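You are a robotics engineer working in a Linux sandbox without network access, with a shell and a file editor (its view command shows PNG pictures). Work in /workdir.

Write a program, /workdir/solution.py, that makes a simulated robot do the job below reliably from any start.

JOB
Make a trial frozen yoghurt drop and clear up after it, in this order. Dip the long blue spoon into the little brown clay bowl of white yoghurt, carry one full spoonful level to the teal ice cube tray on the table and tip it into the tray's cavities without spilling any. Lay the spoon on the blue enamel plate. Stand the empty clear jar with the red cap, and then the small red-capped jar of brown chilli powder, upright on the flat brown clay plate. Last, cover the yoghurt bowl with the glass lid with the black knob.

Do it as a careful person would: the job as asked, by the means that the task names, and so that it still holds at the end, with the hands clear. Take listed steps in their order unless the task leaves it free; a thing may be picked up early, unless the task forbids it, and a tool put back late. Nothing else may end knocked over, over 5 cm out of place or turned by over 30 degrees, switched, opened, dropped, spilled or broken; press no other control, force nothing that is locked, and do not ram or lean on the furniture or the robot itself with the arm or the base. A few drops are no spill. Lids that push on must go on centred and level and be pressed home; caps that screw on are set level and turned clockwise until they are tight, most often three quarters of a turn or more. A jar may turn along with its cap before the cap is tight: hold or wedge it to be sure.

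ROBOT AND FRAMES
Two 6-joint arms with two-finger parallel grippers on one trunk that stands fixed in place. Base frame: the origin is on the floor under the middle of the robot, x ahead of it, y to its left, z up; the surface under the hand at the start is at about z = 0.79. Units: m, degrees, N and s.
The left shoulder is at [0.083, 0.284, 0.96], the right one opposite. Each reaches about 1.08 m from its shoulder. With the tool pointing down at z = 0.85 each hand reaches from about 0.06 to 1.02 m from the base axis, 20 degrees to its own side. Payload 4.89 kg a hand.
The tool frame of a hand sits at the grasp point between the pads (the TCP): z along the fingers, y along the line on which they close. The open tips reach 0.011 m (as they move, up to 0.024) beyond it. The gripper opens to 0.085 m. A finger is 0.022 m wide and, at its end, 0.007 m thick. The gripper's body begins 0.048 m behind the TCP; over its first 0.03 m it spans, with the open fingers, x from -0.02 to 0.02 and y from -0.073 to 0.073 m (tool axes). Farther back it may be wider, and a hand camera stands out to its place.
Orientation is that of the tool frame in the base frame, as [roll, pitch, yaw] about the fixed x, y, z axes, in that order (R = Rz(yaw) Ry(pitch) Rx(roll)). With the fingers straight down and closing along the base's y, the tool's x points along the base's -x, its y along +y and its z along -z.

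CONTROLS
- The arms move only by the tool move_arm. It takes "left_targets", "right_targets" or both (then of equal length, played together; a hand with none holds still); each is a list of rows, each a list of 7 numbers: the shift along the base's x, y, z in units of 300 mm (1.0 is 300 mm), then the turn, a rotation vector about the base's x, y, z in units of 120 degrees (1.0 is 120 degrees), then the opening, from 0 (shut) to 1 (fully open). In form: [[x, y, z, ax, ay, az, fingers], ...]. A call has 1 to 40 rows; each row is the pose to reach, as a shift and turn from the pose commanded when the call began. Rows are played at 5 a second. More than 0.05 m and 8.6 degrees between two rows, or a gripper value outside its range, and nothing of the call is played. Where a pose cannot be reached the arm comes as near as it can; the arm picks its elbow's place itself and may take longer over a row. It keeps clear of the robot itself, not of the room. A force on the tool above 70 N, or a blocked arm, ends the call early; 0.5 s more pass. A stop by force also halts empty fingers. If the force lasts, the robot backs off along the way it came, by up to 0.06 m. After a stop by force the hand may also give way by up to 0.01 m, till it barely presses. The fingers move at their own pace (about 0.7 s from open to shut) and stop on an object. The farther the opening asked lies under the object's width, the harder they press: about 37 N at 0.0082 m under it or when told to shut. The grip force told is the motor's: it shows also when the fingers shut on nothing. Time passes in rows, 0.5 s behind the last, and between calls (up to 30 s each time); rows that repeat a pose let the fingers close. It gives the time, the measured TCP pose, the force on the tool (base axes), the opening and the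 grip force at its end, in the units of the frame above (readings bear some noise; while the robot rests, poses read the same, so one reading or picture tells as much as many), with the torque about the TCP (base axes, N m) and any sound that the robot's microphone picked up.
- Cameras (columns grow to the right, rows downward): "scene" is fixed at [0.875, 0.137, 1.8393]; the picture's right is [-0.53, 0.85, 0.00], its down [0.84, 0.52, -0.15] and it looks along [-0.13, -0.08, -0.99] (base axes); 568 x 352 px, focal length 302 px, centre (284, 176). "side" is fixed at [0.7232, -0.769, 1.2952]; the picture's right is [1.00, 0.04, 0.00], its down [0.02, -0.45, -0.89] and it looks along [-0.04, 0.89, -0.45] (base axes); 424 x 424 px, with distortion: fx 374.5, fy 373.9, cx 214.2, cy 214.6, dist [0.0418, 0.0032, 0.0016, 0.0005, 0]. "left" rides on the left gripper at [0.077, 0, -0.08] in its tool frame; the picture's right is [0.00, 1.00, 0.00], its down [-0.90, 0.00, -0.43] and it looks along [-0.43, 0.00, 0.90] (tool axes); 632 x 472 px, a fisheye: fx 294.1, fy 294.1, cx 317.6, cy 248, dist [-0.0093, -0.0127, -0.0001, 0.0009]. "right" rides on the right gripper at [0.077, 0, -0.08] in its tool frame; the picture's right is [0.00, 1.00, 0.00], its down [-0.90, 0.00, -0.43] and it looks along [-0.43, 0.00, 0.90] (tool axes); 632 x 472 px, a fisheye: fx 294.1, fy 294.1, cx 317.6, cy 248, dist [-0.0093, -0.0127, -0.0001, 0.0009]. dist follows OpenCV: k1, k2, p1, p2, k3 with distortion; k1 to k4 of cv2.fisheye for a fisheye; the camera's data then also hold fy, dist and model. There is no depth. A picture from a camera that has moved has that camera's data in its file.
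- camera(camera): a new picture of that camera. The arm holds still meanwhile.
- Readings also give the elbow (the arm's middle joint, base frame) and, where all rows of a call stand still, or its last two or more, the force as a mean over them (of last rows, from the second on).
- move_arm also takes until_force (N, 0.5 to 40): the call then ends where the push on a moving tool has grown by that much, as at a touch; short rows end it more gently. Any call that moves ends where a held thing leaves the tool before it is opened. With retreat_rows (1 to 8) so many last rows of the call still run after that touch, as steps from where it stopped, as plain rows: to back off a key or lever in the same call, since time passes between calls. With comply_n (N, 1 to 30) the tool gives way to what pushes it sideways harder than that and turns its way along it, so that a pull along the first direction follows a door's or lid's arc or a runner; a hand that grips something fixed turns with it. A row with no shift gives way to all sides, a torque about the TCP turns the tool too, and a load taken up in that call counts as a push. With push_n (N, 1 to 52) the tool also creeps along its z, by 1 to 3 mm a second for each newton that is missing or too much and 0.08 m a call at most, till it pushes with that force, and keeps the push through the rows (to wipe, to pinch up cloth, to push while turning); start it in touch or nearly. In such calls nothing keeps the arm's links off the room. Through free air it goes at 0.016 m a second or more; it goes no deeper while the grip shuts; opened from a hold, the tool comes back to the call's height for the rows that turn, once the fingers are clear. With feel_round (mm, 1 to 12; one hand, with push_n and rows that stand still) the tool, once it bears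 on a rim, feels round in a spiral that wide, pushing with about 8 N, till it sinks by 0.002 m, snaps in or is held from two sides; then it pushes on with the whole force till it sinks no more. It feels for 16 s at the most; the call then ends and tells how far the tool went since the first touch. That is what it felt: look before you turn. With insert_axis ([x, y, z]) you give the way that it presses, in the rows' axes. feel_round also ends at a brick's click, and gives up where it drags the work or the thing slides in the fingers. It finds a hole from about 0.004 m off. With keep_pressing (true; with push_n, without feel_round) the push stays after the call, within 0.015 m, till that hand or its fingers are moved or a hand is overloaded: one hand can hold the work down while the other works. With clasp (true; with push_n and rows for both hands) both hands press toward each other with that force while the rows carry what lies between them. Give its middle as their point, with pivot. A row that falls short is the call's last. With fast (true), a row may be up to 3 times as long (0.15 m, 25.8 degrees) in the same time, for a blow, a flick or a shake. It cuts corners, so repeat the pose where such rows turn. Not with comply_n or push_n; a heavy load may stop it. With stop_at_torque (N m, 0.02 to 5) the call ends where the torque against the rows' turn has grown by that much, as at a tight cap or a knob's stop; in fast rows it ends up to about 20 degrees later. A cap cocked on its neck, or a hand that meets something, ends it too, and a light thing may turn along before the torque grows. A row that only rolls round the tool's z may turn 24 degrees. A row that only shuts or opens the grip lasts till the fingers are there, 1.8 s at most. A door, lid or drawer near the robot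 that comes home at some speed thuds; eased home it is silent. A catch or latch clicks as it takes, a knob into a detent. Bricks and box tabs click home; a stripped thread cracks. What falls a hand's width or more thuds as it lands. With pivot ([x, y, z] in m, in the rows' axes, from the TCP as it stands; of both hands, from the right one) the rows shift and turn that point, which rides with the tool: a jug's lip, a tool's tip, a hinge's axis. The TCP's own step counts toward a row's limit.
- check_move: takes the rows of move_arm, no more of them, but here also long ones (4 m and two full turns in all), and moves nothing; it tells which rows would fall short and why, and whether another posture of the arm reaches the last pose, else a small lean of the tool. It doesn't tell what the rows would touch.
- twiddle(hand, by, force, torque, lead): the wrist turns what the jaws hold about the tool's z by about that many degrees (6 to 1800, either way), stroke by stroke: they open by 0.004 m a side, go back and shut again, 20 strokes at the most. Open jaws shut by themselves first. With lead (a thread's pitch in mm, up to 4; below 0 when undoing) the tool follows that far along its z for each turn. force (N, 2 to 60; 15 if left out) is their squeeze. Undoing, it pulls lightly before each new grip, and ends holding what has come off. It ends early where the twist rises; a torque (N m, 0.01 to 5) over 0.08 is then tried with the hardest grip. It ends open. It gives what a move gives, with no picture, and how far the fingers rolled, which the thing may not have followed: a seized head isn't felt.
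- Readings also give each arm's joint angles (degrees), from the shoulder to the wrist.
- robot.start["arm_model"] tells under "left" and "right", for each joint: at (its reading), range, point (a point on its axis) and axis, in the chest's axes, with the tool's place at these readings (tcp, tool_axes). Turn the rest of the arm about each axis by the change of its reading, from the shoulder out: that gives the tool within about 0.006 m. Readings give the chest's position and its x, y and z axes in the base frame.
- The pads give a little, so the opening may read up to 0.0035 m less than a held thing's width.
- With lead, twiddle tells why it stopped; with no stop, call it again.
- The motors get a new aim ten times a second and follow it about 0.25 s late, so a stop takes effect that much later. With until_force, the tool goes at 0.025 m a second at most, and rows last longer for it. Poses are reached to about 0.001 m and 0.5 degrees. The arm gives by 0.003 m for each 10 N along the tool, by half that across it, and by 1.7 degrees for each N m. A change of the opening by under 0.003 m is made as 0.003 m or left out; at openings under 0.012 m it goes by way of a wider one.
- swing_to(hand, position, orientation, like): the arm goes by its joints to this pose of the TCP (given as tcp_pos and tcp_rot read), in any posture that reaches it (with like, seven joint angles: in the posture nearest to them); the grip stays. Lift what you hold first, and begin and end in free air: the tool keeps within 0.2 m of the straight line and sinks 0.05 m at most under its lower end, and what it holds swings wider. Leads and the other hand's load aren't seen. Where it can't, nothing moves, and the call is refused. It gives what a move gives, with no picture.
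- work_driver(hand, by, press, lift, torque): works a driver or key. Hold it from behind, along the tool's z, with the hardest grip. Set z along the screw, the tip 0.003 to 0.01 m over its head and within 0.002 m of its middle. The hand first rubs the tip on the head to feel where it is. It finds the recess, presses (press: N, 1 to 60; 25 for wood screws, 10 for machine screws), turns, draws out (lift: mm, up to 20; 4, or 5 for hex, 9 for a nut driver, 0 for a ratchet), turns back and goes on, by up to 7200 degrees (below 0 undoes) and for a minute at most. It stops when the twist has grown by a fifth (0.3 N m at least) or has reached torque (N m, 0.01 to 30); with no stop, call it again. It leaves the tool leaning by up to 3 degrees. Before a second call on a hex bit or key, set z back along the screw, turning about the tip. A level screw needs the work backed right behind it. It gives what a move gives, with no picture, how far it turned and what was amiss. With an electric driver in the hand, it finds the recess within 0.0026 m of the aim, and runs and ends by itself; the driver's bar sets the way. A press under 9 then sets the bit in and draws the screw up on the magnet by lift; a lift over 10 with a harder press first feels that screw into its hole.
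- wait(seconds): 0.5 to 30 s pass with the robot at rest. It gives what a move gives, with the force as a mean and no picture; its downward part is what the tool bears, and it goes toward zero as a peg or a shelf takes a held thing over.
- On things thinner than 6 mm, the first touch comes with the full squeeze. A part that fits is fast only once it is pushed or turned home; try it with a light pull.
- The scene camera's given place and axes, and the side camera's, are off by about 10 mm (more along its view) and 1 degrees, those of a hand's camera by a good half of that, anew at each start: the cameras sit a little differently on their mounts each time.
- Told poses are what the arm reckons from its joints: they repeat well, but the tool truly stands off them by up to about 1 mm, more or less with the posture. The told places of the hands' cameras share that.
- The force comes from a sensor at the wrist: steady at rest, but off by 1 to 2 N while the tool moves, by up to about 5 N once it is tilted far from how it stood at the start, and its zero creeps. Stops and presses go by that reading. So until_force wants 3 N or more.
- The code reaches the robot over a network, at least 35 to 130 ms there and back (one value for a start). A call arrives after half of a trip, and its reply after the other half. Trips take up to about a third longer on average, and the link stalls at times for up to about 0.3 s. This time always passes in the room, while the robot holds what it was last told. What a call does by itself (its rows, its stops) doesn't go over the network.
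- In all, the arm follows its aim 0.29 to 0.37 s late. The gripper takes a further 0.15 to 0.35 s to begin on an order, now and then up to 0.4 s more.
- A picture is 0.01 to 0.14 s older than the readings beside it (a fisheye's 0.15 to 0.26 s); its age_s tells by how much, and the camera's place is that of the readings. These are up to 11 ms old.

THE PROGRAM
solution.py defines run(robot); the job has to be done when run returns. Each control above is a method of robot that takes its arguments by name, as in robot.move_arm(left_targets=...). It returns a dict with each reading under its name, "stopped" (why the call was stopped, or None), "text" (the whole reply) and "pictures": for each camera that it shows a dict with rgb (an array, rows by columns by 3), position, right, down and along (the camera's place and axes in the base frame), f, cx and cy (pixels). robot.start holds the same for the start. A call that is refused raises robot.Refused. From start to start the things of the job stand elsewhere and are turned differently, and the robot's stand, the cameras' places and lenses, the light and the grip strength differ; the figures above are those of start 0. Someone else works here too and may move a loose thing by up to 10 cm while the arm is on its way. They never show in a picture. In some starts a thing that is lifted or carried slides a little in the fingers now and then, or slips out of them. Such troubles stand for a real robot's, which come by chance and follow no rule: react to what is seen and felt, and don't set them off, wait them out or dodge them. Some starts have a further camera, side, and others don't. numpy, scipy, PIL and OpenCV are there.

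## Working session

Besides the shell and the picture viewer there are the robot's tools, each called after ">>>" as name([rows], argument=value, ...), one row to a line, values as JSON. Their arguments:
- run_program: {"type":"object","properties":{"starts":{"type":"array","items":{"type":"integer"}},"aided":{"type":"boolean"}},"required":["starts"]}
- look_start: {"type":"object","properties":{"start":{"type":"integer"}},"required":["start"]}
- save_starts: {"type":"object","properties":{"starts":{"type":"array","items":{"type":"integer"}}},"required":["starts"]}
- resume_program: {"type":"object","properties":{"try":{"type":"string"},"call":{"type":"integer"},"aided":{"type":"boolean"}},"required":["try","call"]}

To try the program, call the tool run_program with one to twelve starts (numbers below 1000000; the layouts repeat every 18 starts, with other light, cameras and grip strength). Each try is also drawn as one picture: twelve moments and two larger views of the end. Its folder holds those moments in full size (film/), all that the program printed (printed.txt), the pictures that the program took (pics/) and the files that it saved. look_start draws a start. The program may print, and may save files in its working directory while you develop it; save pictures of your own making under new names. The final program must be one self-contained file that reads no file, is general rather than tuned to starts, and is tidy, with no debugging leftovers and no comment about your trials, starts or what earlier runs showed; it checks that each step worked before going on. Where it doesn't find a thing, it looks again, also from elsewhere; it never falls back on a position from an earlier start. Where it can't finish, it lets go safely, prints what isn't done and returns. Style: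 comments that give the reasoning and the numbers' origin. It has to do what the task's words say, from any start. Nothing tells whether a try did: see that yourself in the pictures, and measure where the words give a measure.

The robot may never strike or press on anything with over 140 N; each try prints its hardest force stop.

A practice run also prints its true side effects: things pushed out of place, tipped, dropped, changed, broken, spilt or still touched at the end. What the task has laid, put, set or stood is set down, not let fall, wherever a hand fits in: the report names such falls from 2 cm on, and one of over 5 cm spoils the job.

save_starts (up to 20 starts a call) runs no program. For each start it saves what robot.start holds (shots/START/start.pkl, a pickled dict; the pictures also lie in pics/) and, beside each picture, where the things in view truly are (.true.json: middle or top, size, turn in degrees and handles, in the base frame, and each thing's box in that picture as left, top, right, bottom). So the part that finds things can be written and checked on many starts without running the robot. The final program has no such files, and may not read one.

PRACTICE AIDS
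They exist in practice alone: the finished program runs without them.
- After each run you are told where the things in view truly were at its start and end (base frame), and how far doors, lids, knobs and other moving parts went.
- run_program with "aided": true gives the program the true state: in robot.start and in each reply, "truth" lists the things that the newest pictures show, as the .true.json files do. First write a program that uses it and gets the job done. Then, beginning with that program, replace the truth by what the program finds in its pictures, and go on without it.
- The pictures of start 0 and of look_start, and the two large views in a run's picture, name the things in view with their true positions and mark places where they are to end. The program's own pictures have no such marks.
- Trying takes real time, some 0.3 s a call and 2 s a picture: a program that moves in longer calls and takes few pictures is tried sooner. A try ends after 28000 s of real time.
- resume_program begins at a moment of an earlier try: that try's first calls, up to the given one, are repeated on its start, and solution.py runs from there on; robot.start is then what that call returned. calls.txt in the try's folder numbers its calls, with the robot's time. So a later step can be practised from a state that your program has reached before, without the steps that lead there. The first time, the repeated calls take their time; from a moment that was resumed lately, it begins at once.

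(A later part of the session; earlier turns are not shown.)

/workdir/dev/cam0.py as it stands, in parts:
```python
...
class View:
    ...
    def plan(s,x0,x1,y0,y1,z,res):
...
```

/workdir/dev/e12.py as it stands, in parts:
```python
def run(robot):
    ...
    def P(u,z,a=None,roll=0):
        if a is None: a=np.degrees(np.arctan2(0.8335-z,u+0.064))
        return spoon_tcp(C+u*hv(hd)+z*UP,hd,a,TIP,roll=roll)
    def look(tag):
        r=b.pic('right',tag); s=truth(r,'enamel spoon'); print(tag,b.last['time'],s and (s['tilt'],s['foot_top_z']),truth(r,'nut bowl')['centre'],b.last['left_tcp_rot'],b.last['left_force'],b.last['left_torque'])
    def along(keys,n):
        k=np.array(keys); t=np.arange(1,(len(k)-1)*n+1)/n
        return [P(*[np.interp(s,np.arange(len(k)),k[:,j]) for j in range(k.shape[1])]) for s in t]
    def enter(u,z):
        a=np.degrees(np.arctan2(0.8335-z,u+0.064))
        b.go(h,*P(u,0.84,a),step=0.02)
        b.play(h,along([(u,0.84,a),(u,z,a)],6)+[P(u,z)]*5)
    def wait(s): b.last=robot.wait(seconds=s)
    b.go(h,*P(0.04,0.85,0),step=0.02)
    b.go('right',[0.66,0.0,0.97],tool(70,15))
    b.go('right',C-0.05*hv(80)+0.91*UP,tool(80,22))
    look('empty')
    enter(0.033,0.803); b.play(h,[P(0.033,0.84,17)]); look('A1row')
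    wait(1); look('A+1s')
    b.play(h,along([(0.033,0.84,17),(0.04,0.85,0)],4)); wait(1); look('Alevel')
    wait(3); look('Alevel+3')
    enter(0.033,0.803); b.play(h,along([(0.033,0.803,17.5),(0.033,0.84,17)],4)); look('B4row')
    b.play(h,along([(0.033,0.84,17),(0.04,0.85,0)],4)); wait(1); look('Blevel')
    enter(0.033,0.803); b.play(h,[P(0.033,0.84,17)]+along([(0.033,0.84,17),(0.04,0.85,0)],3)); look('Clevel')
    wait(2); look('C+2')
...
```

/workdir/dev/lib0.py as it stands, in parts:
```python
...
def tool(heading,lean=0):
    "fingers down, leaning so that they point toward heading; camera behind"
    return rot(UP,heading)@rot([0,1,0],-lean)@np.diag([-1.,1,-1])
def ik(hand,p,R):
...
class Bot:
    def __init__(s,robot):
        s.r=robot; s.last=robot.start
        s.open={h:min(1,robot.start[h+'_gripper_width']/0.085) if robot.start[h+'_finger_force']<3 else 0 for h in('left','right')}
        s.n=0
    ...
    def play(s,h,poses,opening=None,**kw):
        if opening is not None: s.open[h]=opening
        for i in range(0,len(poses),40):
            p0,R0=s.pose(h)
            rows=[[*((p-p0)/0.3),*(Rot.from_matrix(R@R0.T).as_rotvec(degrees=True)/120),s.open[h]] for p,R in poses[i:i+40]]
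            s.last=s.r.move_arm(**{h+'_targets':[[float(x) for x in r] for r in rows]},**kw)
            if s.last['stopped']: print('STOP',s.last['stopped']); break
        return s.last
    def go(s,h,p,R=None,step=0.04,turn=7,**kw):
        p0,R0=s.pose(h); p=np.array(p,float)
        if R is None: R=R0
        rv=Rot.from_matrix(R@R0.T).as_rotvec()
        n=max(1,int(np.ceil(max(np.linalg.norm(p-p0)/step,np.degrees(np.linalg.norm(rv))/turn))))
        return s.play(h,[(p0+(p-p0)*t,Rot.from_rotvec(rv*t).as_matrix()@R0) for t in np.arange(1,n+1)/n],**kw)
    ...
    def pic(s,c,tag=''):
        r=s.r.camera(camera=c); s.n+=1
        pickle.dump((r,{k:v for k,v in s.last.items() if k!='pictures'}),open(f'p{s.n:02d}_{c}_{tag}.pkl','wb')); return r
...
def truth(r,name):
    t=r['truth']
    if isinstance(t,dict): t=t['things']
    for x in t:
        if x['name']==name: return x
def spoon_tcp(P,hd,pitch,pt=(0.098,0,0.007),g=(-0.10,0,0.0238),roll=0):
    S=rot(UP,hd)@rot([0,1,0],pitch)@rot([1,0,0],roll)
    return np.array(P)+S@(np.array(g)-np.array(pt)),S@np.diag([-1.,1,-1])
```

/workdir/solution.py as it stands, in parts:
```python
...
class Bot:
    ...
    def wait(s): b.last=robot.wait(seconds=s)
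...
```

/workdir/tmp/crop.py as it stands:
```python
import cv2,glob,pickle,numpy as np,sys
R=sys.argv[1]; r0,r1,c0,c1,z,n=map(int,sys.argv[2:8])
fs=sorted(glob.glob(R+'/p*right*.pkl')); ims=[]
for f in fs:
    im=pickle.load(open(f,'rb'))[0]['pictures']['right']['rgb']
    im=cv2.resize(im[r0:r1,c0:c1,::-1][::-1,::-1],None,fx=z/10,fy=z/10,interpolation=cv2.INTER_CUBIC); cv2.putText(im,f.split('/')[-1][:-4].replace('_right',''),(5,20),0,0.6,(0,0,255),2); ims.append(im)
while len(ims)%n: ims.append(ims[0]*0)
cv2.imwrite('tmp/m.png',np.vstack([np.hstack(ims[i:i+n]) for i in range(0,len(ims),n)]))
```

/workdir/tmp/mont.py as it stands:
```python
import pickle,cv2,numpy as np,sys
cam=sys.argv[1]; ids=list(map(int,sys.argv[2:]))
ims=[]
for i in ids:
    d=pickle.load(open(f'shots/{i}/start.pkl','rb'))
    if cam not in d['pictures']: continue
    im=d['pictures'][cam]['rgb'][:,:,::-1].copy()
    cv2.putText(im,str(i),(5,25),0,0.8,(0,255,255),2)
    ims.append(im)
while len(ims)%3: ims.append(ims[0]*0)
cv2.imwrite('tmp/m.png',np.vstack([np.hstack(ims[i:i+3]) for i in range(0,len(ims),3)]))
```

View /workdir/runs/016_start0/film.png

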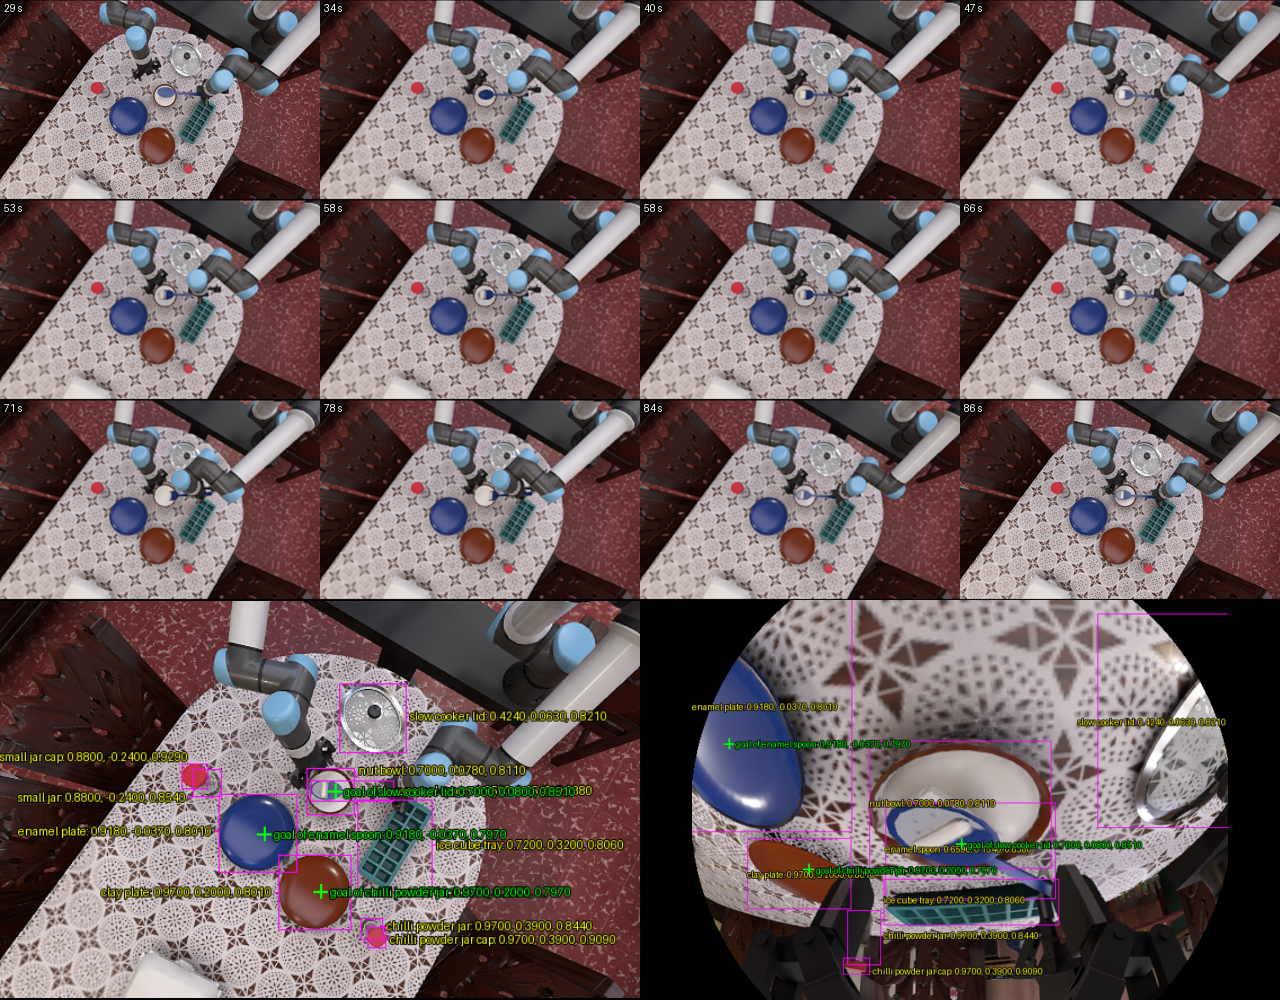

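```bash
cd /workdir; python3 - <<'E'
s=open('dev/e12.py').read()
s=s[:s.index("    look('empty')")]
s+='''    b.go(h,*P(0.0,0.835,29),step=0.02)
    b.play(h,[P(0.0,0.825,29),P(0.0,0.815,29),P(0.002,0.806,28),P(0.008,0.801,25),P(0.02,0.801,21),P(0.032,0.8035,17.5),P(0.033,0.84,17)]+along([(0.033,0.84,17),(0.04,0.85,0)],3)); look('sweepC')
'''
open('dev/e13.py','w').write(s)
E
cat dev/lib0.py dev/e13.py > solution.py
```

```text
(no output)
```

>>> resume_program(try="003_start0", call=21, aided=true)

```text
start 0: the program ran to its end; ended at 37 s after 6 calls; force stops 0; side effects: spilled 18 ml or g; spilled 18 ml, and the words allow no drop; enamel spoon is still touched; something was spilt; picture: runs/017_start0/film.png
truly, at the start (base frame, m): enamel spoon middle [0.72, -0.139, 0.793], turned -90.0 degrees; nut bowl middle [0.7, 0.078, 0.811], turned -90.0 degrees; ice cube tray middle [0.72, 0.32, 0.806], turned 0.0 degrees; enamel plate middle [0.918, -0.037, 0.801], turned 89.0 degrees; small jar middle [0.88, -0.24, 0.854], turned -90.0 degrees; clay plate middle [0.97, 0.2, 0.801], turned -90.0 degrees; chilli powder jar middle [0.97, 0.39, 0.844], turned -90.0 degrees; slow cooker lid middle [0.424, 0.063, 0.821], turned -119.0 degrees; small jar cap middle [0.88, -0.24, 0.929], turned -90.0 degrees; chilli powder jar cap middle [0.97, 0.39, 0.909], turned -90.0 degrees
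truly, at the end (base frame, m): enamel spoon middle [0.651, 0.166, 0.853], turned -60.0 degrees; nut bowl middle [0.7, 0.078, 0.811], turned -90.0 degrees; ice cube tray middle [0.72, 0.32, 0.806], turned 0.0 degrees; enamel plate middle [0.918, -0.037, 0.801], turned 89.0 degrees; small jar middle [0.88, -0.24, 0.854], turned -90.0 degrees; clay plate middle [0.97, 0.2, 0.801], turned -90.0 degrees; chilli powder jar middle [0.97, 0.39, 0.844], turned -90.0 degrees; slow cooker lid middle [0.424, 0.063, 0.821], turned -119.0 degrees; small jar cap middle [0.88, -0.24, 0.929], turned -90.0 degrees; chilli powder jar cap middle [0.97, 0.39, 0.909], turned -90.0 degrees
sweepC 37.1 (0, [0.849, 0.857]) [0.7, 0.078, 0.811] [179.9, -0.1, 120.1] [0.5, -0.2, -1.9] [0.14, 0.15, 0.01]
```

```bash
cd /workdir; python3 tmp/crop.py runs/017_start0 165 365 180 460 30 1; tail -5 runs/017_start0/calls.txt
```

```text
23 31.3 s move_arm
24 32.5 s move_arm
25 34.3 s move_arm
26 37.1 s move_arm
27 37.2 s camera
```

View /workdir/tmp/m.png

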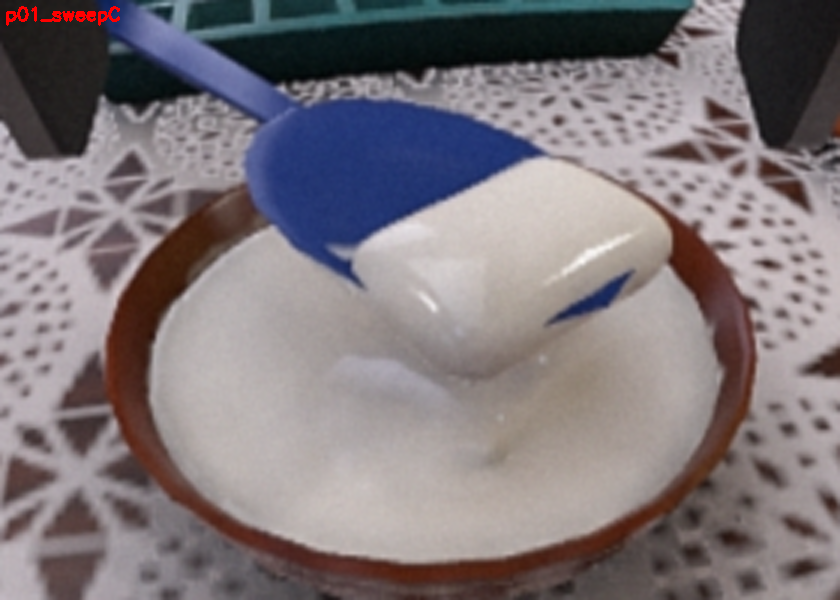

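```bash
cd /workdir; cat > tmp/pr.py <<'E'
exec(open('dev/lib0.py').read())
TIP=(0.1385,0,0.0)
np.set_printoptions(suppress=True,linewidth=200)
for T in [(0.72,0.32),(0.65,0.32),(0.65,0.22)]:
  print(T)
  for hd in range(40,-171,-20):
    o=[]
    for a in (0,45,70,85,100):
        q=ik('left',*spoon_tcp([*T,0.835],hd,a,TIP)); o.append('None'.ljust(31) if q is None else ' '.join('%4d'%x for x in q[[0,1,3,4,5,6]])+' |')
    print('%5d'%hd,*o)
E
python3 tmp/pr.py
```

```text
(0.72, 0.32)
   40   13   18  113  132   90   53 |   -3   28   72   62   65   27 |  -10   55   29   16   62   11 | None                            None                           
   20    6   10  124  134   90   26 |   -3   30   69   56   78   11 | None                            None                            None                           
    0   -4    5  130  136   90   -4 |   -2   30   68   54   92   -2 | None                            None                            None                           
  -20  -15    5  130  135   90  -35 |   -2   30   69   57  105  -16 | None                            None                            None                           
  -40  -22   11  123  134   90  -62 |   -1   29   72   65  118  -32 |    5   65    9    8  122  -13 | None                            None                           
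  -60  -25   19  112  131   90  -85 |   -1   27   77   79  128  -52 |    8   50   37   29  137  -23 | None                            None                           
  -80  -24   28   97  126   90 -104 |   -1   26   82  101  134  -77 |   10   39   60   56  151  -42 |   15   57   32   10  153  -10 | None                           
 -100  -21   37   81  119   90 -121 |   -1   27   86  125  133 -105 |   11   30   84  111  159  -85 |   17   38   68   49  170  -32 |   22   65   30  -33  163   37 |
 -120  -17   47   64  112   90 -137 |   -1   29   87  145  127 -130 |   10   32   95  169  152 -135 |   17   42   91  201  166 -158 |   23   58   64  268  167  124 |
 -140  -12   56   47  104   90 -152 |   -1   31   88  157  115 -151 |    7   30  101  193  134 -159 |   14   37  103  221  143 -173 |   19   46   98  254  148  163 |
 -160   -7   64   31   95   90 -167 |   -2   32   88  163  102 -167 |    2   27  107  203  111 -171 |    6   31  114  230  116 -177 |   10   39  117  258  119  174 |
(0.65, 0.32)
   40   15   11  123  134   90   55 |   -4   19   86   66   65   26 |  -11   40   54   28   63   10 |  -14   59   27    2   64    2 | None                           
   20    7    2  134  136   90   27 |   -3   20   83   60   78   11 |   -7   46   44   21   77    4 | None                            None                           
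    0   -5   -4  140  136   90   -5 |   -3   20   83   59   92   -2 |   -2   50   37   18   92    0 | None                            None                           
  -20  -18   -4  140  136   90  -38 |   -2   20   83   61  105  -16 |    1   49   38   19  107   -6 | None                            None                           
  -40  -26    2  133  136   90  -66 |   -2   19   86   69  118  -32 |    5   45   46   25  121  -13 | None                            None                           
  -60  -28   11  123  134   90  -88 |   -1   18   90   83  128  -52 |    9   38   59   37  136  -22 |   13   58   30    5  136   -5 | None                           
  -80  -27   20  109  130   90 -107 |   -1   18   95  105  134  -77 |   11   30   75   60  150  -40 |   17   45   54   20  152   -9 |   21   64   28  -15  146   15 |
 -100  -24   29   95  125   90 -124 |   -1   19   99  129  133 -105 |   12   22   96  110  159  -81 |   19   31   79   47  168  -26 |   25   52   54  -17  162   32 |
 -120  -19   38   81  119   90 -139 |   -1   21  100  150  126 -131 |   12   24  107  171  153 -133 |   19   35  104  203  168 -154 |   25   51   75  285  169  111 |
 -140  -13   45   67  113   90 -153 |   -2   23  100  162  115 -151 |    8   23  113  197  135 -158 |   16   31  114  226  145 -172 |   22   42  108  261  151  161 |
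 -160   -8   51   57  108   90 -168 |   -2   24  101  168  102 -167 |    3   20  119  208  111 -171 |    7   25  125  236  117 -177 |   12   36  127  265  121  173 |
(0.65, 0.22)
   40   26   18  114  132   90   66 |    5   22   83   70   59   35 |   -3   41   54   29   55   14 |   -6   59   28    3   56    3 | None                           
   20   20    8  126  135   90   40 |    5   23   80   61   72   18 |    0   49   40   20   70    7 | None                            None                           
    0   10    1  134  136   90   10 |    6   24   78   57   85    4 |    4   55   29   14   85    1 | None                            None                           
  -20   -2   -1  137  136   90  -22 |    6   24   78   58   99   -9 |    9   57   25   12  100   -3 | None                            None                           
  -40  -12    2  134  136   90  -52 |    7   23   80   63  112  -24 |   13   53   31   17  114   -9 | None                            None                           
  -60  -17   10  124  135   90  -77 |    7   22   83   74  123  -42 |   16   46   45   28  129  -17 | None                            None                           
  -80  -17   19  112  131   90  -97 |    8   21   88   92  132  -65 |   19   37   61   45  144  -30 |   24   55   34    9  144   -7 | None                           
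 -100  -15   28   97  126   90 -115 |    8   21   93  116  134  -92 |   21   28   82   81  157  -59 |   27   41   61   28  161  -15 |   32   61   35  -17  155   22 |
 -120  -11   37   82  120   90 -131 |    7   23   95  139  130 -119 |   21   26   99  147  158 -113 |   28   29  100  142  174 -102 |   34   55   55  -45  169   66 |
 -140   -6   45   68  113   90 -146 |    7   25   96  155  121 -142 |   19   27  106  187  144 -149 |   27   36  104  218  156 -168 |   33   48   91  262  160  149 |
 -160   -1   52   54  107   90 -161 |    7   26   96  164  108 -160 |   15   24  112  203  122 -166 |   21   30  116  230  131 -175 |   26   40  115  260  135  169 |
```

```bash
cd /workdir; cat > dev/e14.py <<'E'
def run(robot):
    b=Bot(robot); h='left'; hd=-135; TIP=(0.1385,0,0.0); T=np.array([0.685,0.32,0.835])
    b.last=robot.wait(seconds=0.5)
    def look(tag):
        r=b.pic('right',tag); s=truth(r,'enamel spoon'); print(tag,b.last['time'],s and (s['tilt'],s['foot_top_z']),b.last['left_tcp_rot'],b.last['left_joint angles'])
    p0=np.array([0.72,0.045,0.85])
    b.play(h,[spoon_tcp(p0+(T+[0,0,0.015]-p0)*t,-60+(hd+60)*t,0,TIP) for t in (1-np.cos(np.arange(1,21)/20*np.pi))/2])
    b.go('right',[0.72,0.17,0.90],tool(100,25)); look('carried')
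    a0=0
    for a in (30,45,60,75,85):
        b.play(h,[spoon_tcp(T,hd,x,TIP) for x in np.arange(a0+5,a+1,5)]+[spoon_tcp(T,hd,a,TIP)]*2); look(f'a{a}'); a0=a
    b.last=robot.wait(seconds=3); look('w3')
    b.play(h,[spoon_tcp(T+[0,0,0.02],hd,x,TIP) for x in np.arange(80,19,-6)]); look('back')
E
sed -i "s/s.r=robot; s.last=robot.start/s.r=robot; s.last=robot.start if 'time' in robot.start else robot.wait(seconds=0.5)/; s/min(1,robot.start\[h/min(1,s.last[h/; s/if robot.start\[h+'_finger_force'\]/if s.last[h+'_finger_force']/" dev/lib0.py; sed -i '/b.last=robot.wait(seconds=0.5)/d' dev/e14.py; grep -n "s.last=robot" -A1 dev/lib0.py
cat dev/lib0.py dev/e14.py > solution.py
```

```text
29:        s.r=robot; s.last=robot.start if 'time' in robot.start else robot.wait(seconds=0.5)
30-        s.open={h:min(1,s.last[h+'_gripper_width']/0.085) if s.last[h+'_finger_force']<3 else 0 for h in('left','right')}
```

>>> resume_program(try="017_start0", call=26, aided=true)

```text
start 0: the program ran to its end; ended at 60 s after 17 calls; force stops 0; side effects: enamel spoon is still touched; picture: runs/018_start0/film.png
truly, at the start (base frame, m): enamel spoon middle [0.72, -0.139, 0.793], turned -90.0 degrees; nut bowl middle [0.7, 0.078, 0.811], turned -90.0 degrees; ice cube tray middle [0.72, 0.32, 0.806], turned 0.0 degrees; enamel plate middle [0.918, -0.037, 0.801], turned 89.0 degrees; small jar middle [0.88, -0.24, 0.854], turned -90.0 degrees; clay plate middle [0.97, 0.2, 0.801], turned -90.0 degrees; chilli powder jar middle [0.97, 0.39, 0.844], turned -90.0 degrees; slow cooker lid middle [0.424, 0.063, 0.821], turned -119.0 degrees; small jar cap middle [0.88, -0.24, 0.929], turned -90.0 degrees; chilli powder jar cap middle [0.97, 0.39,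 0.909], turned -90.0 degrees
truly, at the end (base frame, m): enamel spoon middle [0.777, 0.411, 0.906], turned -135.0 degrees; nut bowl middle [0.7, 0.078, 0.811], turned -90.0 degrees; ice cube tray middle [0.72, 0.32, 0.806], turned 0.0 degrees; enamel plate middle [0.918, -0.037, 0.801], turned 89.0 degrees; small jar middle [0.88, -0.24, 0.854], turned -90.0 degrees; clay plate middle [0.97, 0.2, 0.801], turned -90.0 degrees; chilli powder jar middle [0.97, 0.39, 0.844], turned -90.0 degrees; slow cooker lid middle [0.424, 0.063, 0.821], turned -119.0 degrees; chilli powder jar cap middle [0.97, 0.39, 0.909], turned -90.0 degrees; small jar cap middle [0.88, -0.24, 0.929], turned -90.0 degrees
carried 43.5 (0, [0.85, 0.857]) [-179.8, 0.1, 45.0] [-14.6, 48.0, 0.0, 61.2, 109.0, 90.1, -149.6]
a30 46.0 (30, [0.835, 0.981]) [180.0, -30.0, 44.8] [-7.3, 31.9, 0.0, 85.1, 141.6, 107.7, -146.4]
a45 47.9 (45, [0.835, 1.037]) [179.7, -45.0, 45.2] [-1.9, 27.0, 0.0, 94.8, 158.0, 118.8, -146.4]
a60 49.8 (60, [0.836, 1.079]) [-180.0, -59.9, 45.3] [4.7, 25.8, 0.0, 102.3, 176.1, 131.5, -149.2]
a75 51.7 (75, [0.836, 1.105]) [-179.4, -75.0, 44.3] [11.7, 29.8, 0.0, 106.7, 200.6, 143.8, -158.7]
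a85 53.4 (85, [0.836, 1.113]) [-177.5, -85.2, 42.6] [16.4, 36.1, 0.0, 105.4, 221.7, 151.1, -171.5]
w3 57.1 (85, [0.836, 1.113]) [-177.6, -85.2, 42.7] [16.4, 36.1, 0.0, 105.5, 221.7, 151.1, -171.5]
back 60.3 (20, [0.855, 0.957]) [179.7, -20.0, 45.4] [-10.3, 35.5, 0.0, 76.6, 128.9, 101.1, -146.6]
```

```bash
cd /workdir; python3 tmp/crop.py runs/018_start0 230 410 220 420 22 4; tail -15 runs/018_start0/calls.txt
```

```text
29 43.6 s camera
30 46.0 s move_arm
31 46.1 s camera
32 47.9 s move_arm
33 48.0 s camera
34 49.8 s move_arm
35 49.9 s camera
36 51.7 s move_arm
37 51.8 s camera
38 53.4 s move_arm
39 53.5 s camera
40 57.1 s wait
41 57.2 s camera
42 60.3 s move_arm
43 60.4 s camera
```

View /workdir/tmp/m.png

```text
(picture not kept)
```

```bash
cd /workdir; python3 - <<'E'
s=open('dev/e12.py').read()
s=s[:s.index("    look('empty')")]
s+='''    b.go(h,*P(-0.005,0.835,31),step=0.02)
    b.play(h,[P(*k) for k in [(-0.005,0.822,31),(-0.005,0.810,31),(-0.003,0.801,29.5),(0.008,0.799,26),(0.022,0.7995,22),(0.034,0.804,17),(0.042,0.811,12.5),(0.042,0.845,5),(0.04,0.855,0),(0.04,0.855,0),(0.04,0.855,0)]]); look('V3')
'''
open('dev/e13.py','w').write(s)
E
cat dev/lib0.py dev/e13.py > solution.py
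```

```text
(no output)
```

>>> resume_program(try="003_start0", call=21, aided=true)

```text
start 0: the program ran to its end; ended at 38 s after 6 calls; force stops 0; side effects: spilled 21 ml or g; spilled 21 ml, and the words allow no drop; enamel spoon is still touched; something was spilt; picture: runs/019_start0/film.png
truly, at the start (base frame, m): enamel spoon middle [0.72, -0.139, 0.793], turned -90.0 degrees; nut bowl middle [0.7, 0.078, 0.811], turned -90.0 degrees; ice cube tray middle [0.72, 0.32, 0.806], turned 0.0 degrees; enamel plate middle [0.918, -0.037, 0.801], turned 89.0 degrees; small jar middle [0.88, -0.24, 0.854], turned -90.0 degrees; clay plate middle [0.97, 0.2, 0.801], turned -90.0 degrees; chilli powder jar middle [0.97, 0.39, 0.844], turned -90.0 degrees; slow cooker lid middle [0.424, 0.063, 0.821], turned -119.0 degrees; small jar cap middle [0.88, -0.24, 0.929], turned -90.0 degrees; chilli powder jar cap middle [0.97, 0.39, 0.909], turned -90.0 degrees
truly, at the end (base frame, m): enamel spoon middle [0.651, 0.166, 0.859], turned -60.0 degrees; nut bowl middle [0.7, 0.078, 0.811], turned -90.0 degrees; ice cube tray middle [0.72, 0.32, 0.806], turned 0.0 degrees; enamel plate middle [0.918, -0.037, 0.801], turned 89.0 degrees; small jar middle [0.88, -0.24, 0.854], turned -90.0 degrees; clay plate middle [0.97, 0.2, 0.801], turned -90.0 degrees; chilli powder jar middle [0.97, 0.39, 0.844], turned -90.0 degrees; slow cooker lid middle [0.424, 0.063, 0.821], turned -119.0 degrees; small jar cap middle [0.88, -0.24, 0.929], turned -90.0 degrees; chilli powder jar cap middle [0.97, 0.39, 0.909], turned -90.0 degrees
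V3 37.5 (0, [0.855, 0.863]) [0.7, 0.078, 0.811] [179.9, -0.1, 119.9] [0.7, -0.6, -1.2] [0.15, 0.15, 0.01]
```

```bash
cd /workdir; python3 tmp/crop.py runs/019_start0 165 365 180 460 30 1; tail -5 runs/019_start0/calls.txt
```

```text
23 31.3 s move_arm
24 32.5 s move_arm
25 34.5 s move_arm
26 37.5 s move_arm
27 37.6 s camera
```

View /workdir/tmp/m.png

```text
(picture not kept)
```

```bash
cd /workdir; cat shots/0/pics/000_scene.true.json | head -c 900; echo; cat > tmp/col.py <<'E'
exec(open('dev/cam0.py').read())
import pickle,json
np.set_printoptions(suppress=True,linewidth=200,precision=2)
from collections import defaultdict
S=defaultdict(list)
for i in range(18):
    st=pickle.load(open(f'shots/{i}/start.pkl','rb'))
    o=[]
    for cam,p in st['pictures'].items():
        v=View(p); A,ok,_=v.plan(0.4,1.1,-0.3,0.4,0.79,0.004); px=A[ok].astype(float)
        g=px.min(1); w=np.median(px[g>np.percentile(g,70)],0); o.append((cam,w.astype(int).tolist(),v.rgb.shape[:2]))
    print(i,o,np.round(View(st['pictures']['scene']).p,2),round(st['pictures']['scene']['f']),round(st['pictures']['left']['f']))
E
python3 tmp/col.py; python3 tmp/mont.py scene 0 1 2 3 4 5 6 7 8
```

```text
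{"time_s": 0.0, "things": [{"name": "enamel spoon", "centre": [0.72, -0.139, 0.793], "size": [0.277, 0.051, 0.007], "yaw": -90.0, "tilt": 0, "foot_top_z": [0.79, 0.797], "box": [202, 117, 271, 165]}, {"name": "nut bowl", "centre": [0.7, 0.078, 0.811], "size": [0.136, 0.138, 0.041], "yaw": -90.0, "tilt": 0, "foot_top_z": [0.79, 0.831], "box": [272, 148, 314, 189]}, {"name": "ice cube tray", "centre": [0.72, 0.32, 0.806], "size": [0.27, 0.105, 0.032], "yaw": 0.0, "tilt": 0, "foot_top_z": [0.79, 0.822], "box": [317, 172, 383, 255]}, {"name": "enamel plate", "centre": [0.918, -0.037, 0.801], "size": [0.23, 0.23, 0.021], "yaw": 89.0, "tilt": 0, "foot_top_z": [0.79, 0.811], "box": [194, 171, 263, 240]}, {"name": "small jar", "centre": [0.88, -0.24, 0.854], "size": [0.068, 0.068, 0.129], "yaw": -90.0, "tilt": 0, "foot_top_z": [0.79, 0.919], "box": [171, 149, 196, 173]}, {"name": "clay plate", "
0 [('scene', [183, 184, 194], (352, 568)), ('right', [188, 180, 186], (472, 632)), ('left', [181, 170, 171], (472, 632)), ('side', [203, 189, 193], (424, 424))] [0.88 0.14 1.84] 302 294
1 [('scene', [235, 210, 202], (352, 568)), ('right', [199, 187, 185], (472, 632)), ('left', [225, 198, 188], (472, 632)), ('side', [210, 196, 196], (424, 424))] [ 0.91 -0.17  1.83] 321 294
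2 [('scene', [209, 196, 196], (352, 568)), ('right', [255, 255, 255], (472, 632)), ('left', [220, 211, 210], (472, 632)), ('side', [207, 190, 186], (424, 424))] [ 0.65 -0.02  1.86] 299 294
3 [('scene', [173, 169, 178], (352, 568)), ('right', [190, 191, 206], (472, 632)), ('left', [199, 201, 220], (472, 632)), ('side', [173, 169, 179], (424, 424))] [0.9  0.11 1.81] 365 294
4 [('scene', [251, 247, 252], (352, 568)), ('right', [255, 254, 255], (472, 632)), ('left', [255, 252, 254], (472, 632)), ('side', [222, 217, 230], (424, 424))] [0.86 0.1  1.92] 307 294
5 [('scene', [199, 194, 207], (352, 568)), ('right', [215, 198, 208], (472, 632)), ('left', [200, 195, 213], (472, 632)), ('side', [198, 183, 187], (424, 424))] [0.6  0.11 1.84] 286 294
6 [('scene', [211, 195, 187], (352, 568)), ('right', [219, 201, 200], (472, 632)), ('left', [221, 203, 199], (472, 632)), ('side', [206, 192, 189], (424, 424))] [0.83 0.13 1.88] 267 294
7 [('scene', [241, 224, 222], (352, 568)), ('right', [243, 215, 208], (472, 632)), ('left', [227, 211, 207], (472, 632)), ('side', [214, 192, 185], (424, 424))] [0.91 0.09 1.86] 405 294
8 [('scene', [219, 199, 194], (352, 568)), ('right', [254, 233, 229], (472, 632)), ('left', [209, 199, 206], (472, 632)), ('side', [221, 204, 211], (424, 424))] [ 0.9  -0.06  1.83] 331 294
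9 [('scene', [176, 168, 172], (352, 568)), ('right', [192, 182, 186], (472, 632)), ('left', [243, 222, 224], (472, 632)), ('side', [218, 206, 215], (424, 424))] [0.61 0.26 1.86] 352 294
10 [('scene', [184, 175, 175], (352, 568)), ('right', [247, 229, 223], (472, 632)), ('left', [201, 187, 183], (472, 632)), ('side', [184, 171, 168], (424, 424))] [ 0.87 -0.02  1.86] 386 294
11 [('scene', [191, 183, 193], (352, 568)), ('right', [203, 189, 195], (472, 632)), ('left', [216, 202, 210], (472, 632)), ('side', [189, 173, 179], (424, 424))] [0.29 0.09 1.82] 334 294
12 [('scene', [173, 169, 182], (352, 568)), ('right', [220, 200, 206], (472, 632)), ('left', [204, 187, 189], (472, 632)), ('side', [180, 168, 174], (424, 424))] [0.75 0.02 1.87] 314 294
13 [('scene', [185, 173, 174], (352, 568)), ('right', [215, 204, 213], (472, 632)), ('left', [206, 198, 207], (472, 632)), ('side', [203, 189, 190], (424, 424))] [0.77 0.23 1.85] 275 294
14 [('scene', [227, 210, 208], (352, 568)), ('right', [223, 201, 197], (472, 632)), ('left', [230, 220, 224], (472, 632)), ('side', [213, 193, 192], (424, 424))] [0.88 0.17 1.86] 311 294
15 [('scene', [217, 203, 207], (352, 568)), ('right', [209, 192, 192], (472, 632)), ('left', [219, 213, 221], (472, 632)), ('side', [195, 178, 175], (424, 424))] [1.06 0.08 1.79] 342 294
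16 [('scene', [193, 185, 194], (352, 568)), ('right', [209, 204, 212], (472, 632)), ('left', [188, 182, 189], (472, 632)), ('side', [203, 192, 198], (424, 424))] [ 0.64 -0.05  1.87] 314 294
17 [('scene', [205, 205, 221], (352, 568)), ('right', [195, 184, 195], (472, 632)), ('left', [193, 188, 205], (472, 632)), ('side', [210, 201, 212], (424, 424))] [0.64 0.32 1.82] 344 294
```

View /workdir/tmp/m.png

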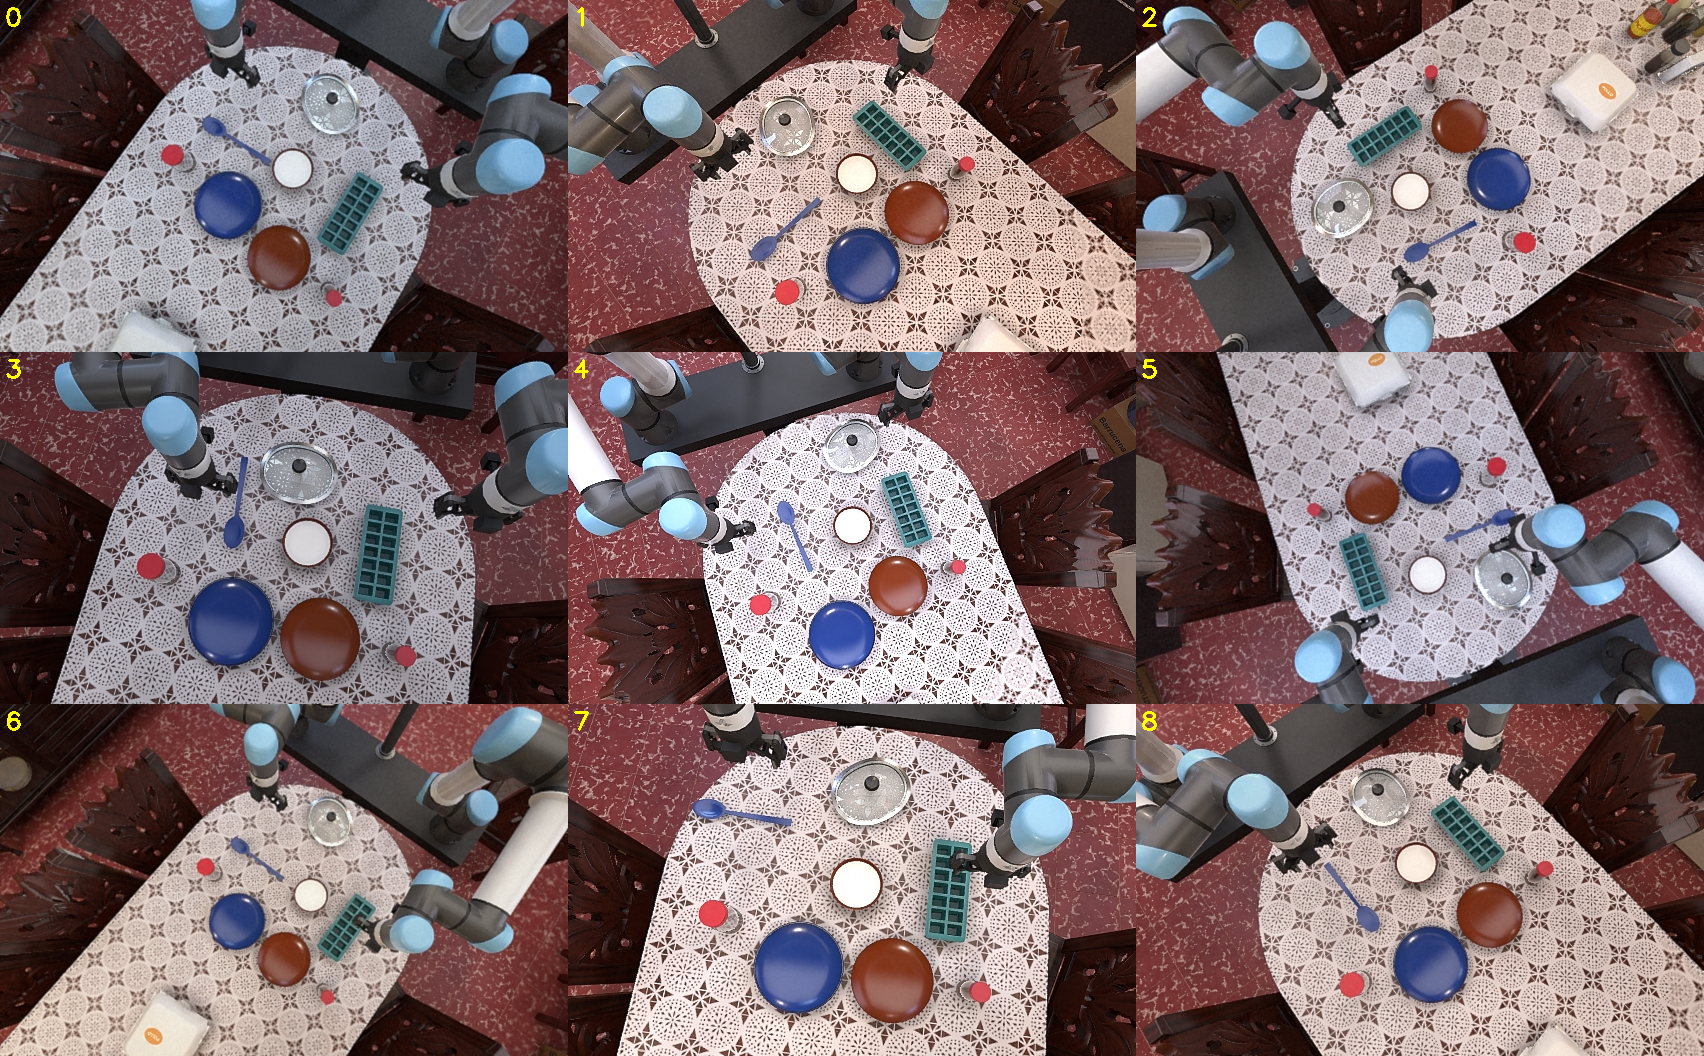

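```bash
cd /workdir; cat > tmp/chair.py <<'E'
exec(open('dev/cam0.py').read())
import pickle,json
V={}
for i in range(18):
    st=pickle.load(open(f'shots/{i}/start.pkl','rb'))
    T={t['name']:t for t in json.load(open(f'shots/{i}/pics/000_scene.true.json'))['things']}
    d=np.array(T['clay plate']['centre'])-[0.97,0.2,0.801]
    print(i,d[:2].round(3),*[(k[:9],np.round(np.array(T[k]['centre'])-d,2)[:2].tolist()) for k in ('chilli powder jar','small jar','ice cube tray','nut bowl','enamel plate','slow cooker lid','enamel spoon') if k in T])
    v=View(st['pictures']['scene']); v.p=v.p-d; V[i]=v
ims=[]
for z in (0.79,1.0,1.1,1.2):
    P=[v.plan(0.1,1.5,-0.9,1.0,z,0.0025) for v in V.values()]
    A=np.array([np.where(ok[...,None],a,np.nan) for a,ok,_ in P],dtype=np.float32)
    m=np.nan_to_num(np.nanmedian(A,0)); m=(255*(m/255)**0.55).astype(np.uint8)[...,::-1].copy()
    for y in np.arange(-0.8,1.0,0.2): cv2.putText(m,'%.1f'%y,(int((y+.9)/.0025)-10,12),0,0.4,(0,255,0)); 
    for x in np.arange(0.2,1.5,0.2):
        cv2.putText(m,'%.1f'%x,(0,int((x-.1)/.0025)),0,0.4,(0,255,0))
        for y in np.arange(-0.8,1.0,0.1): cv2.circle(m,(int((y+.9)/.0025),int((x-.1)/.0025)),1,(0,255,0),-1)
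    cv2.putText(m,'z=%.2f'%z,(40,40),0,0.7,(0,255,255),2); ims.append(m)
cv2.imwrite('tmp/m.png',np.vstack([np.hstack(ims[:2]),np.hstack(ims[2:])]))
E
python3 tmp/chair.py 2>/dev/null
```

```text
0 [0. 0.] ('chilli po', [0.97, 0.39]) ('small jar', [0.88, -0.24]) ('ice cube ', [0.72, 0.32]) ('nut bowl', [0.7, 0.08]) ('enamel pl', [0.92, -0.04]) ('slow cook', [0.42, 0.06]) ('enamel sp', [0.72, -0.14])
1 [-0.05 -0.1 ] ('chilli po', [0.97, 0.39]) ('small jar', [0.88, -0.24]) ('ice cube ', [0.72, 0.32]) ('nut bowl', [0.74, 0.15]) ('enamel pl', [0.97, -0.04]) ('slow cook', [0.45, 0.09]) ('enamel sp', [0.72, -0.14])
2 [0. 0.] ('chilli po', [0.97, 0.39]) ('small jar', [0.88, -0.24]) ('ice cube ', [0.72, 0.32]) ('nut bowl', [0.68, 0.1]) ('enamel pl', [0.97, -0.04]) ('slow cook', [0.45, 0.19]) ('enamel sp', [0.68, -0.1])
3 [-0.05  0.  ] ('chilli po', [0.97, 0.39]) ('small jar', [0.88, -0.24]) ('ice cube ', [0.72, 0.32]) ('nut bowl', [0.73, 0.12]) ('enamel pl', [0.97, -0.04]) ('slow cook', [0.52, 0.06]) ('enamel sp', [0.63, -0.1])
4 [-0.05  0.05] ('chilli po', [0.97, 0.39]) ('small jar', [0.88, -0.24]) ('ice cube ', [0.72, 0.32]) ('nut bowl', [0.72, 0.12]) ('enamel pl', [1.06, -0.04]) ('slow cook', [0.42, 0.22]) ('enamel sp', [0.68, -0.09])
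5 [-0.05  0.  ] ('chilli po', [0.97, 0.39]) ('small jar', [0.88, -0.24]) ('ice cube ', [0.72, 0.32]) ('nut bowl', [0.63, 0.11]) ('enamel pl', [0.97, -0.04]) ('slow cook', [0.51, -0.15]) ('enamel sp', [0.72, -0.14])
6 [-0.05  0.  ] ('chilli po', [0.97, 0.39]) ('small jar', [0.88, -0.24]) ('ice cube ', [0.72, 0.32]) ('nut bowl', [0.71, 0.13]) ('enamel pl', [0.97, -0.04]) ('slow cook', [0.39, 0.0]) ('enamel sp', [0.72, -0.14])
7 [-0.05  0.  ] ('chilli po', [0.97, 0.39]) ('small jar', [0.88, -0.24]) ('ice cube ', [0.72, 0.32]) ('nut bowl', [0.74, 0.08]) ('enamel pl', [0.97, -0.04]) ('slow cook', [0.46, 0.08]) ('enamel sp', [0.58, -0.27])
8 [-0.05  0.  ] ('chilli po', [0.97, 0.39]) ('small jar', [0.88, -0.24]) ('ice cube ', [0.72, 0.32]) ('nut bowl', [0.7, 0.12]) ('enamel pl', [0.97, -0.04]) ('slow cook', [0.42, 0.18]) ('enamel sp', [0.64, -0.11])
9 [-0.05 -0.05] ('chilli po', [0.97, 0.39]) ('small jar', [0.88, -0.24]) ('ice cube ', [0.72, 0.32]) ('nut bowl', [0.58, -0.01]) ('enamel pl', [0.97, -0.04]) ('slow cook', [0.4, 0.22]) ('enamel sp', [0.72, -0.14])
10 [-0.05 -0.1 ] ('chilli po', [0.97, 0.39]) ('small jar', [0.88, -0.24]) ('ice cube ', [0.72, 0.32]) ('nut bowl', [0.7, 0.15]) ('enamel pl', [0.97, -0.04]) ('slow cook', [0.41, 0.1]) ('enamel sp', [0.72, -0.14])
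11 [0. 0.] ('chilli po', [0.97, 0.39]) ('small jar', [0.88, -0.24]) ('ice cube ', [0.72, 0.32]) ('nut bowl', [0.7, 0.08]) ('enamel pl', [0.97, -0.04]) ('slow cook', [0.41, 0.11]) ('enamel sp', [0.72, -0.14])
12 [-0.05  0.  ] ('chilli po', [0.97, 0.39]) ('small jar', [0.88, -0.24]) ('ice cube ', [0.72, 0.32]) ('nut bowl', [0.72, 0.16]) ('enamel pl', [0.97, -0.04]) ('slow cook', [0.46, 0.0]) ('enamel sp', [0.72, -0.14])
13 [-0.05  0.  ] ('chilli po', [0.97, 0.39]) ('small jar', [0.88, -0.24]) ('ice cube ', [0.72, 0.32]) ('nut bowl', [0.72, 0.05]) ('enamel pl', [0.97, -0.04]) ('slow cook', [0.44, 0.09]) ('enamel sp', [0.55, -0.22])
14 [-0.05  0.  ] ('chilli po', [0.97, 0.39]) ('small jar', [0.88, -0.24]) ('ice cube ', [0.72, 0.32]) ('nut bowl', [0.73, 0.11]) ('enamel pl', [0.97, -0.04]) ('slow cook', [0.4, -0.03]) ('enamel sp', [0.72, -0.14])
15 [0. 0.] ('chilli po', [0.97, 0.39]) ('small jar', [0.88, -0.24]) ('ice cube ', [0.72, 0.32]) ('nut bowl', [0.69, 0.16]) ('enamel pl', [0.97, -0.04]) ('slow cook', [0.46, 0.12]) ('enamel sp', [0.55, -0.12])
16 [-0.05  0.  ] ('chilli po', [0.97, 0.39]) ('small jar', [0.88, -0.24]) ('ice cube ', [0.72, 0.32]) ('nut bowl', [0.71, 0.08]) ('enamel pl', [0.97, -0.04]) ('slow cook', [0.46, -0.08]) ('enamel sp', [0.72, -0.14])
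17 [-0.05  0.  ] ('chilli po', [0.97, 0.39]) ('small jar', [0.88, -0.24]) ('ice cube ', [0.72, 0.32]) ('nut bowl', [0.74, 0.15]) ('enamel pl', [0.97, -0.04]) ('slow cook', [0.45, -0.05]) ('enamel sp', [0.72, -0.14])
```

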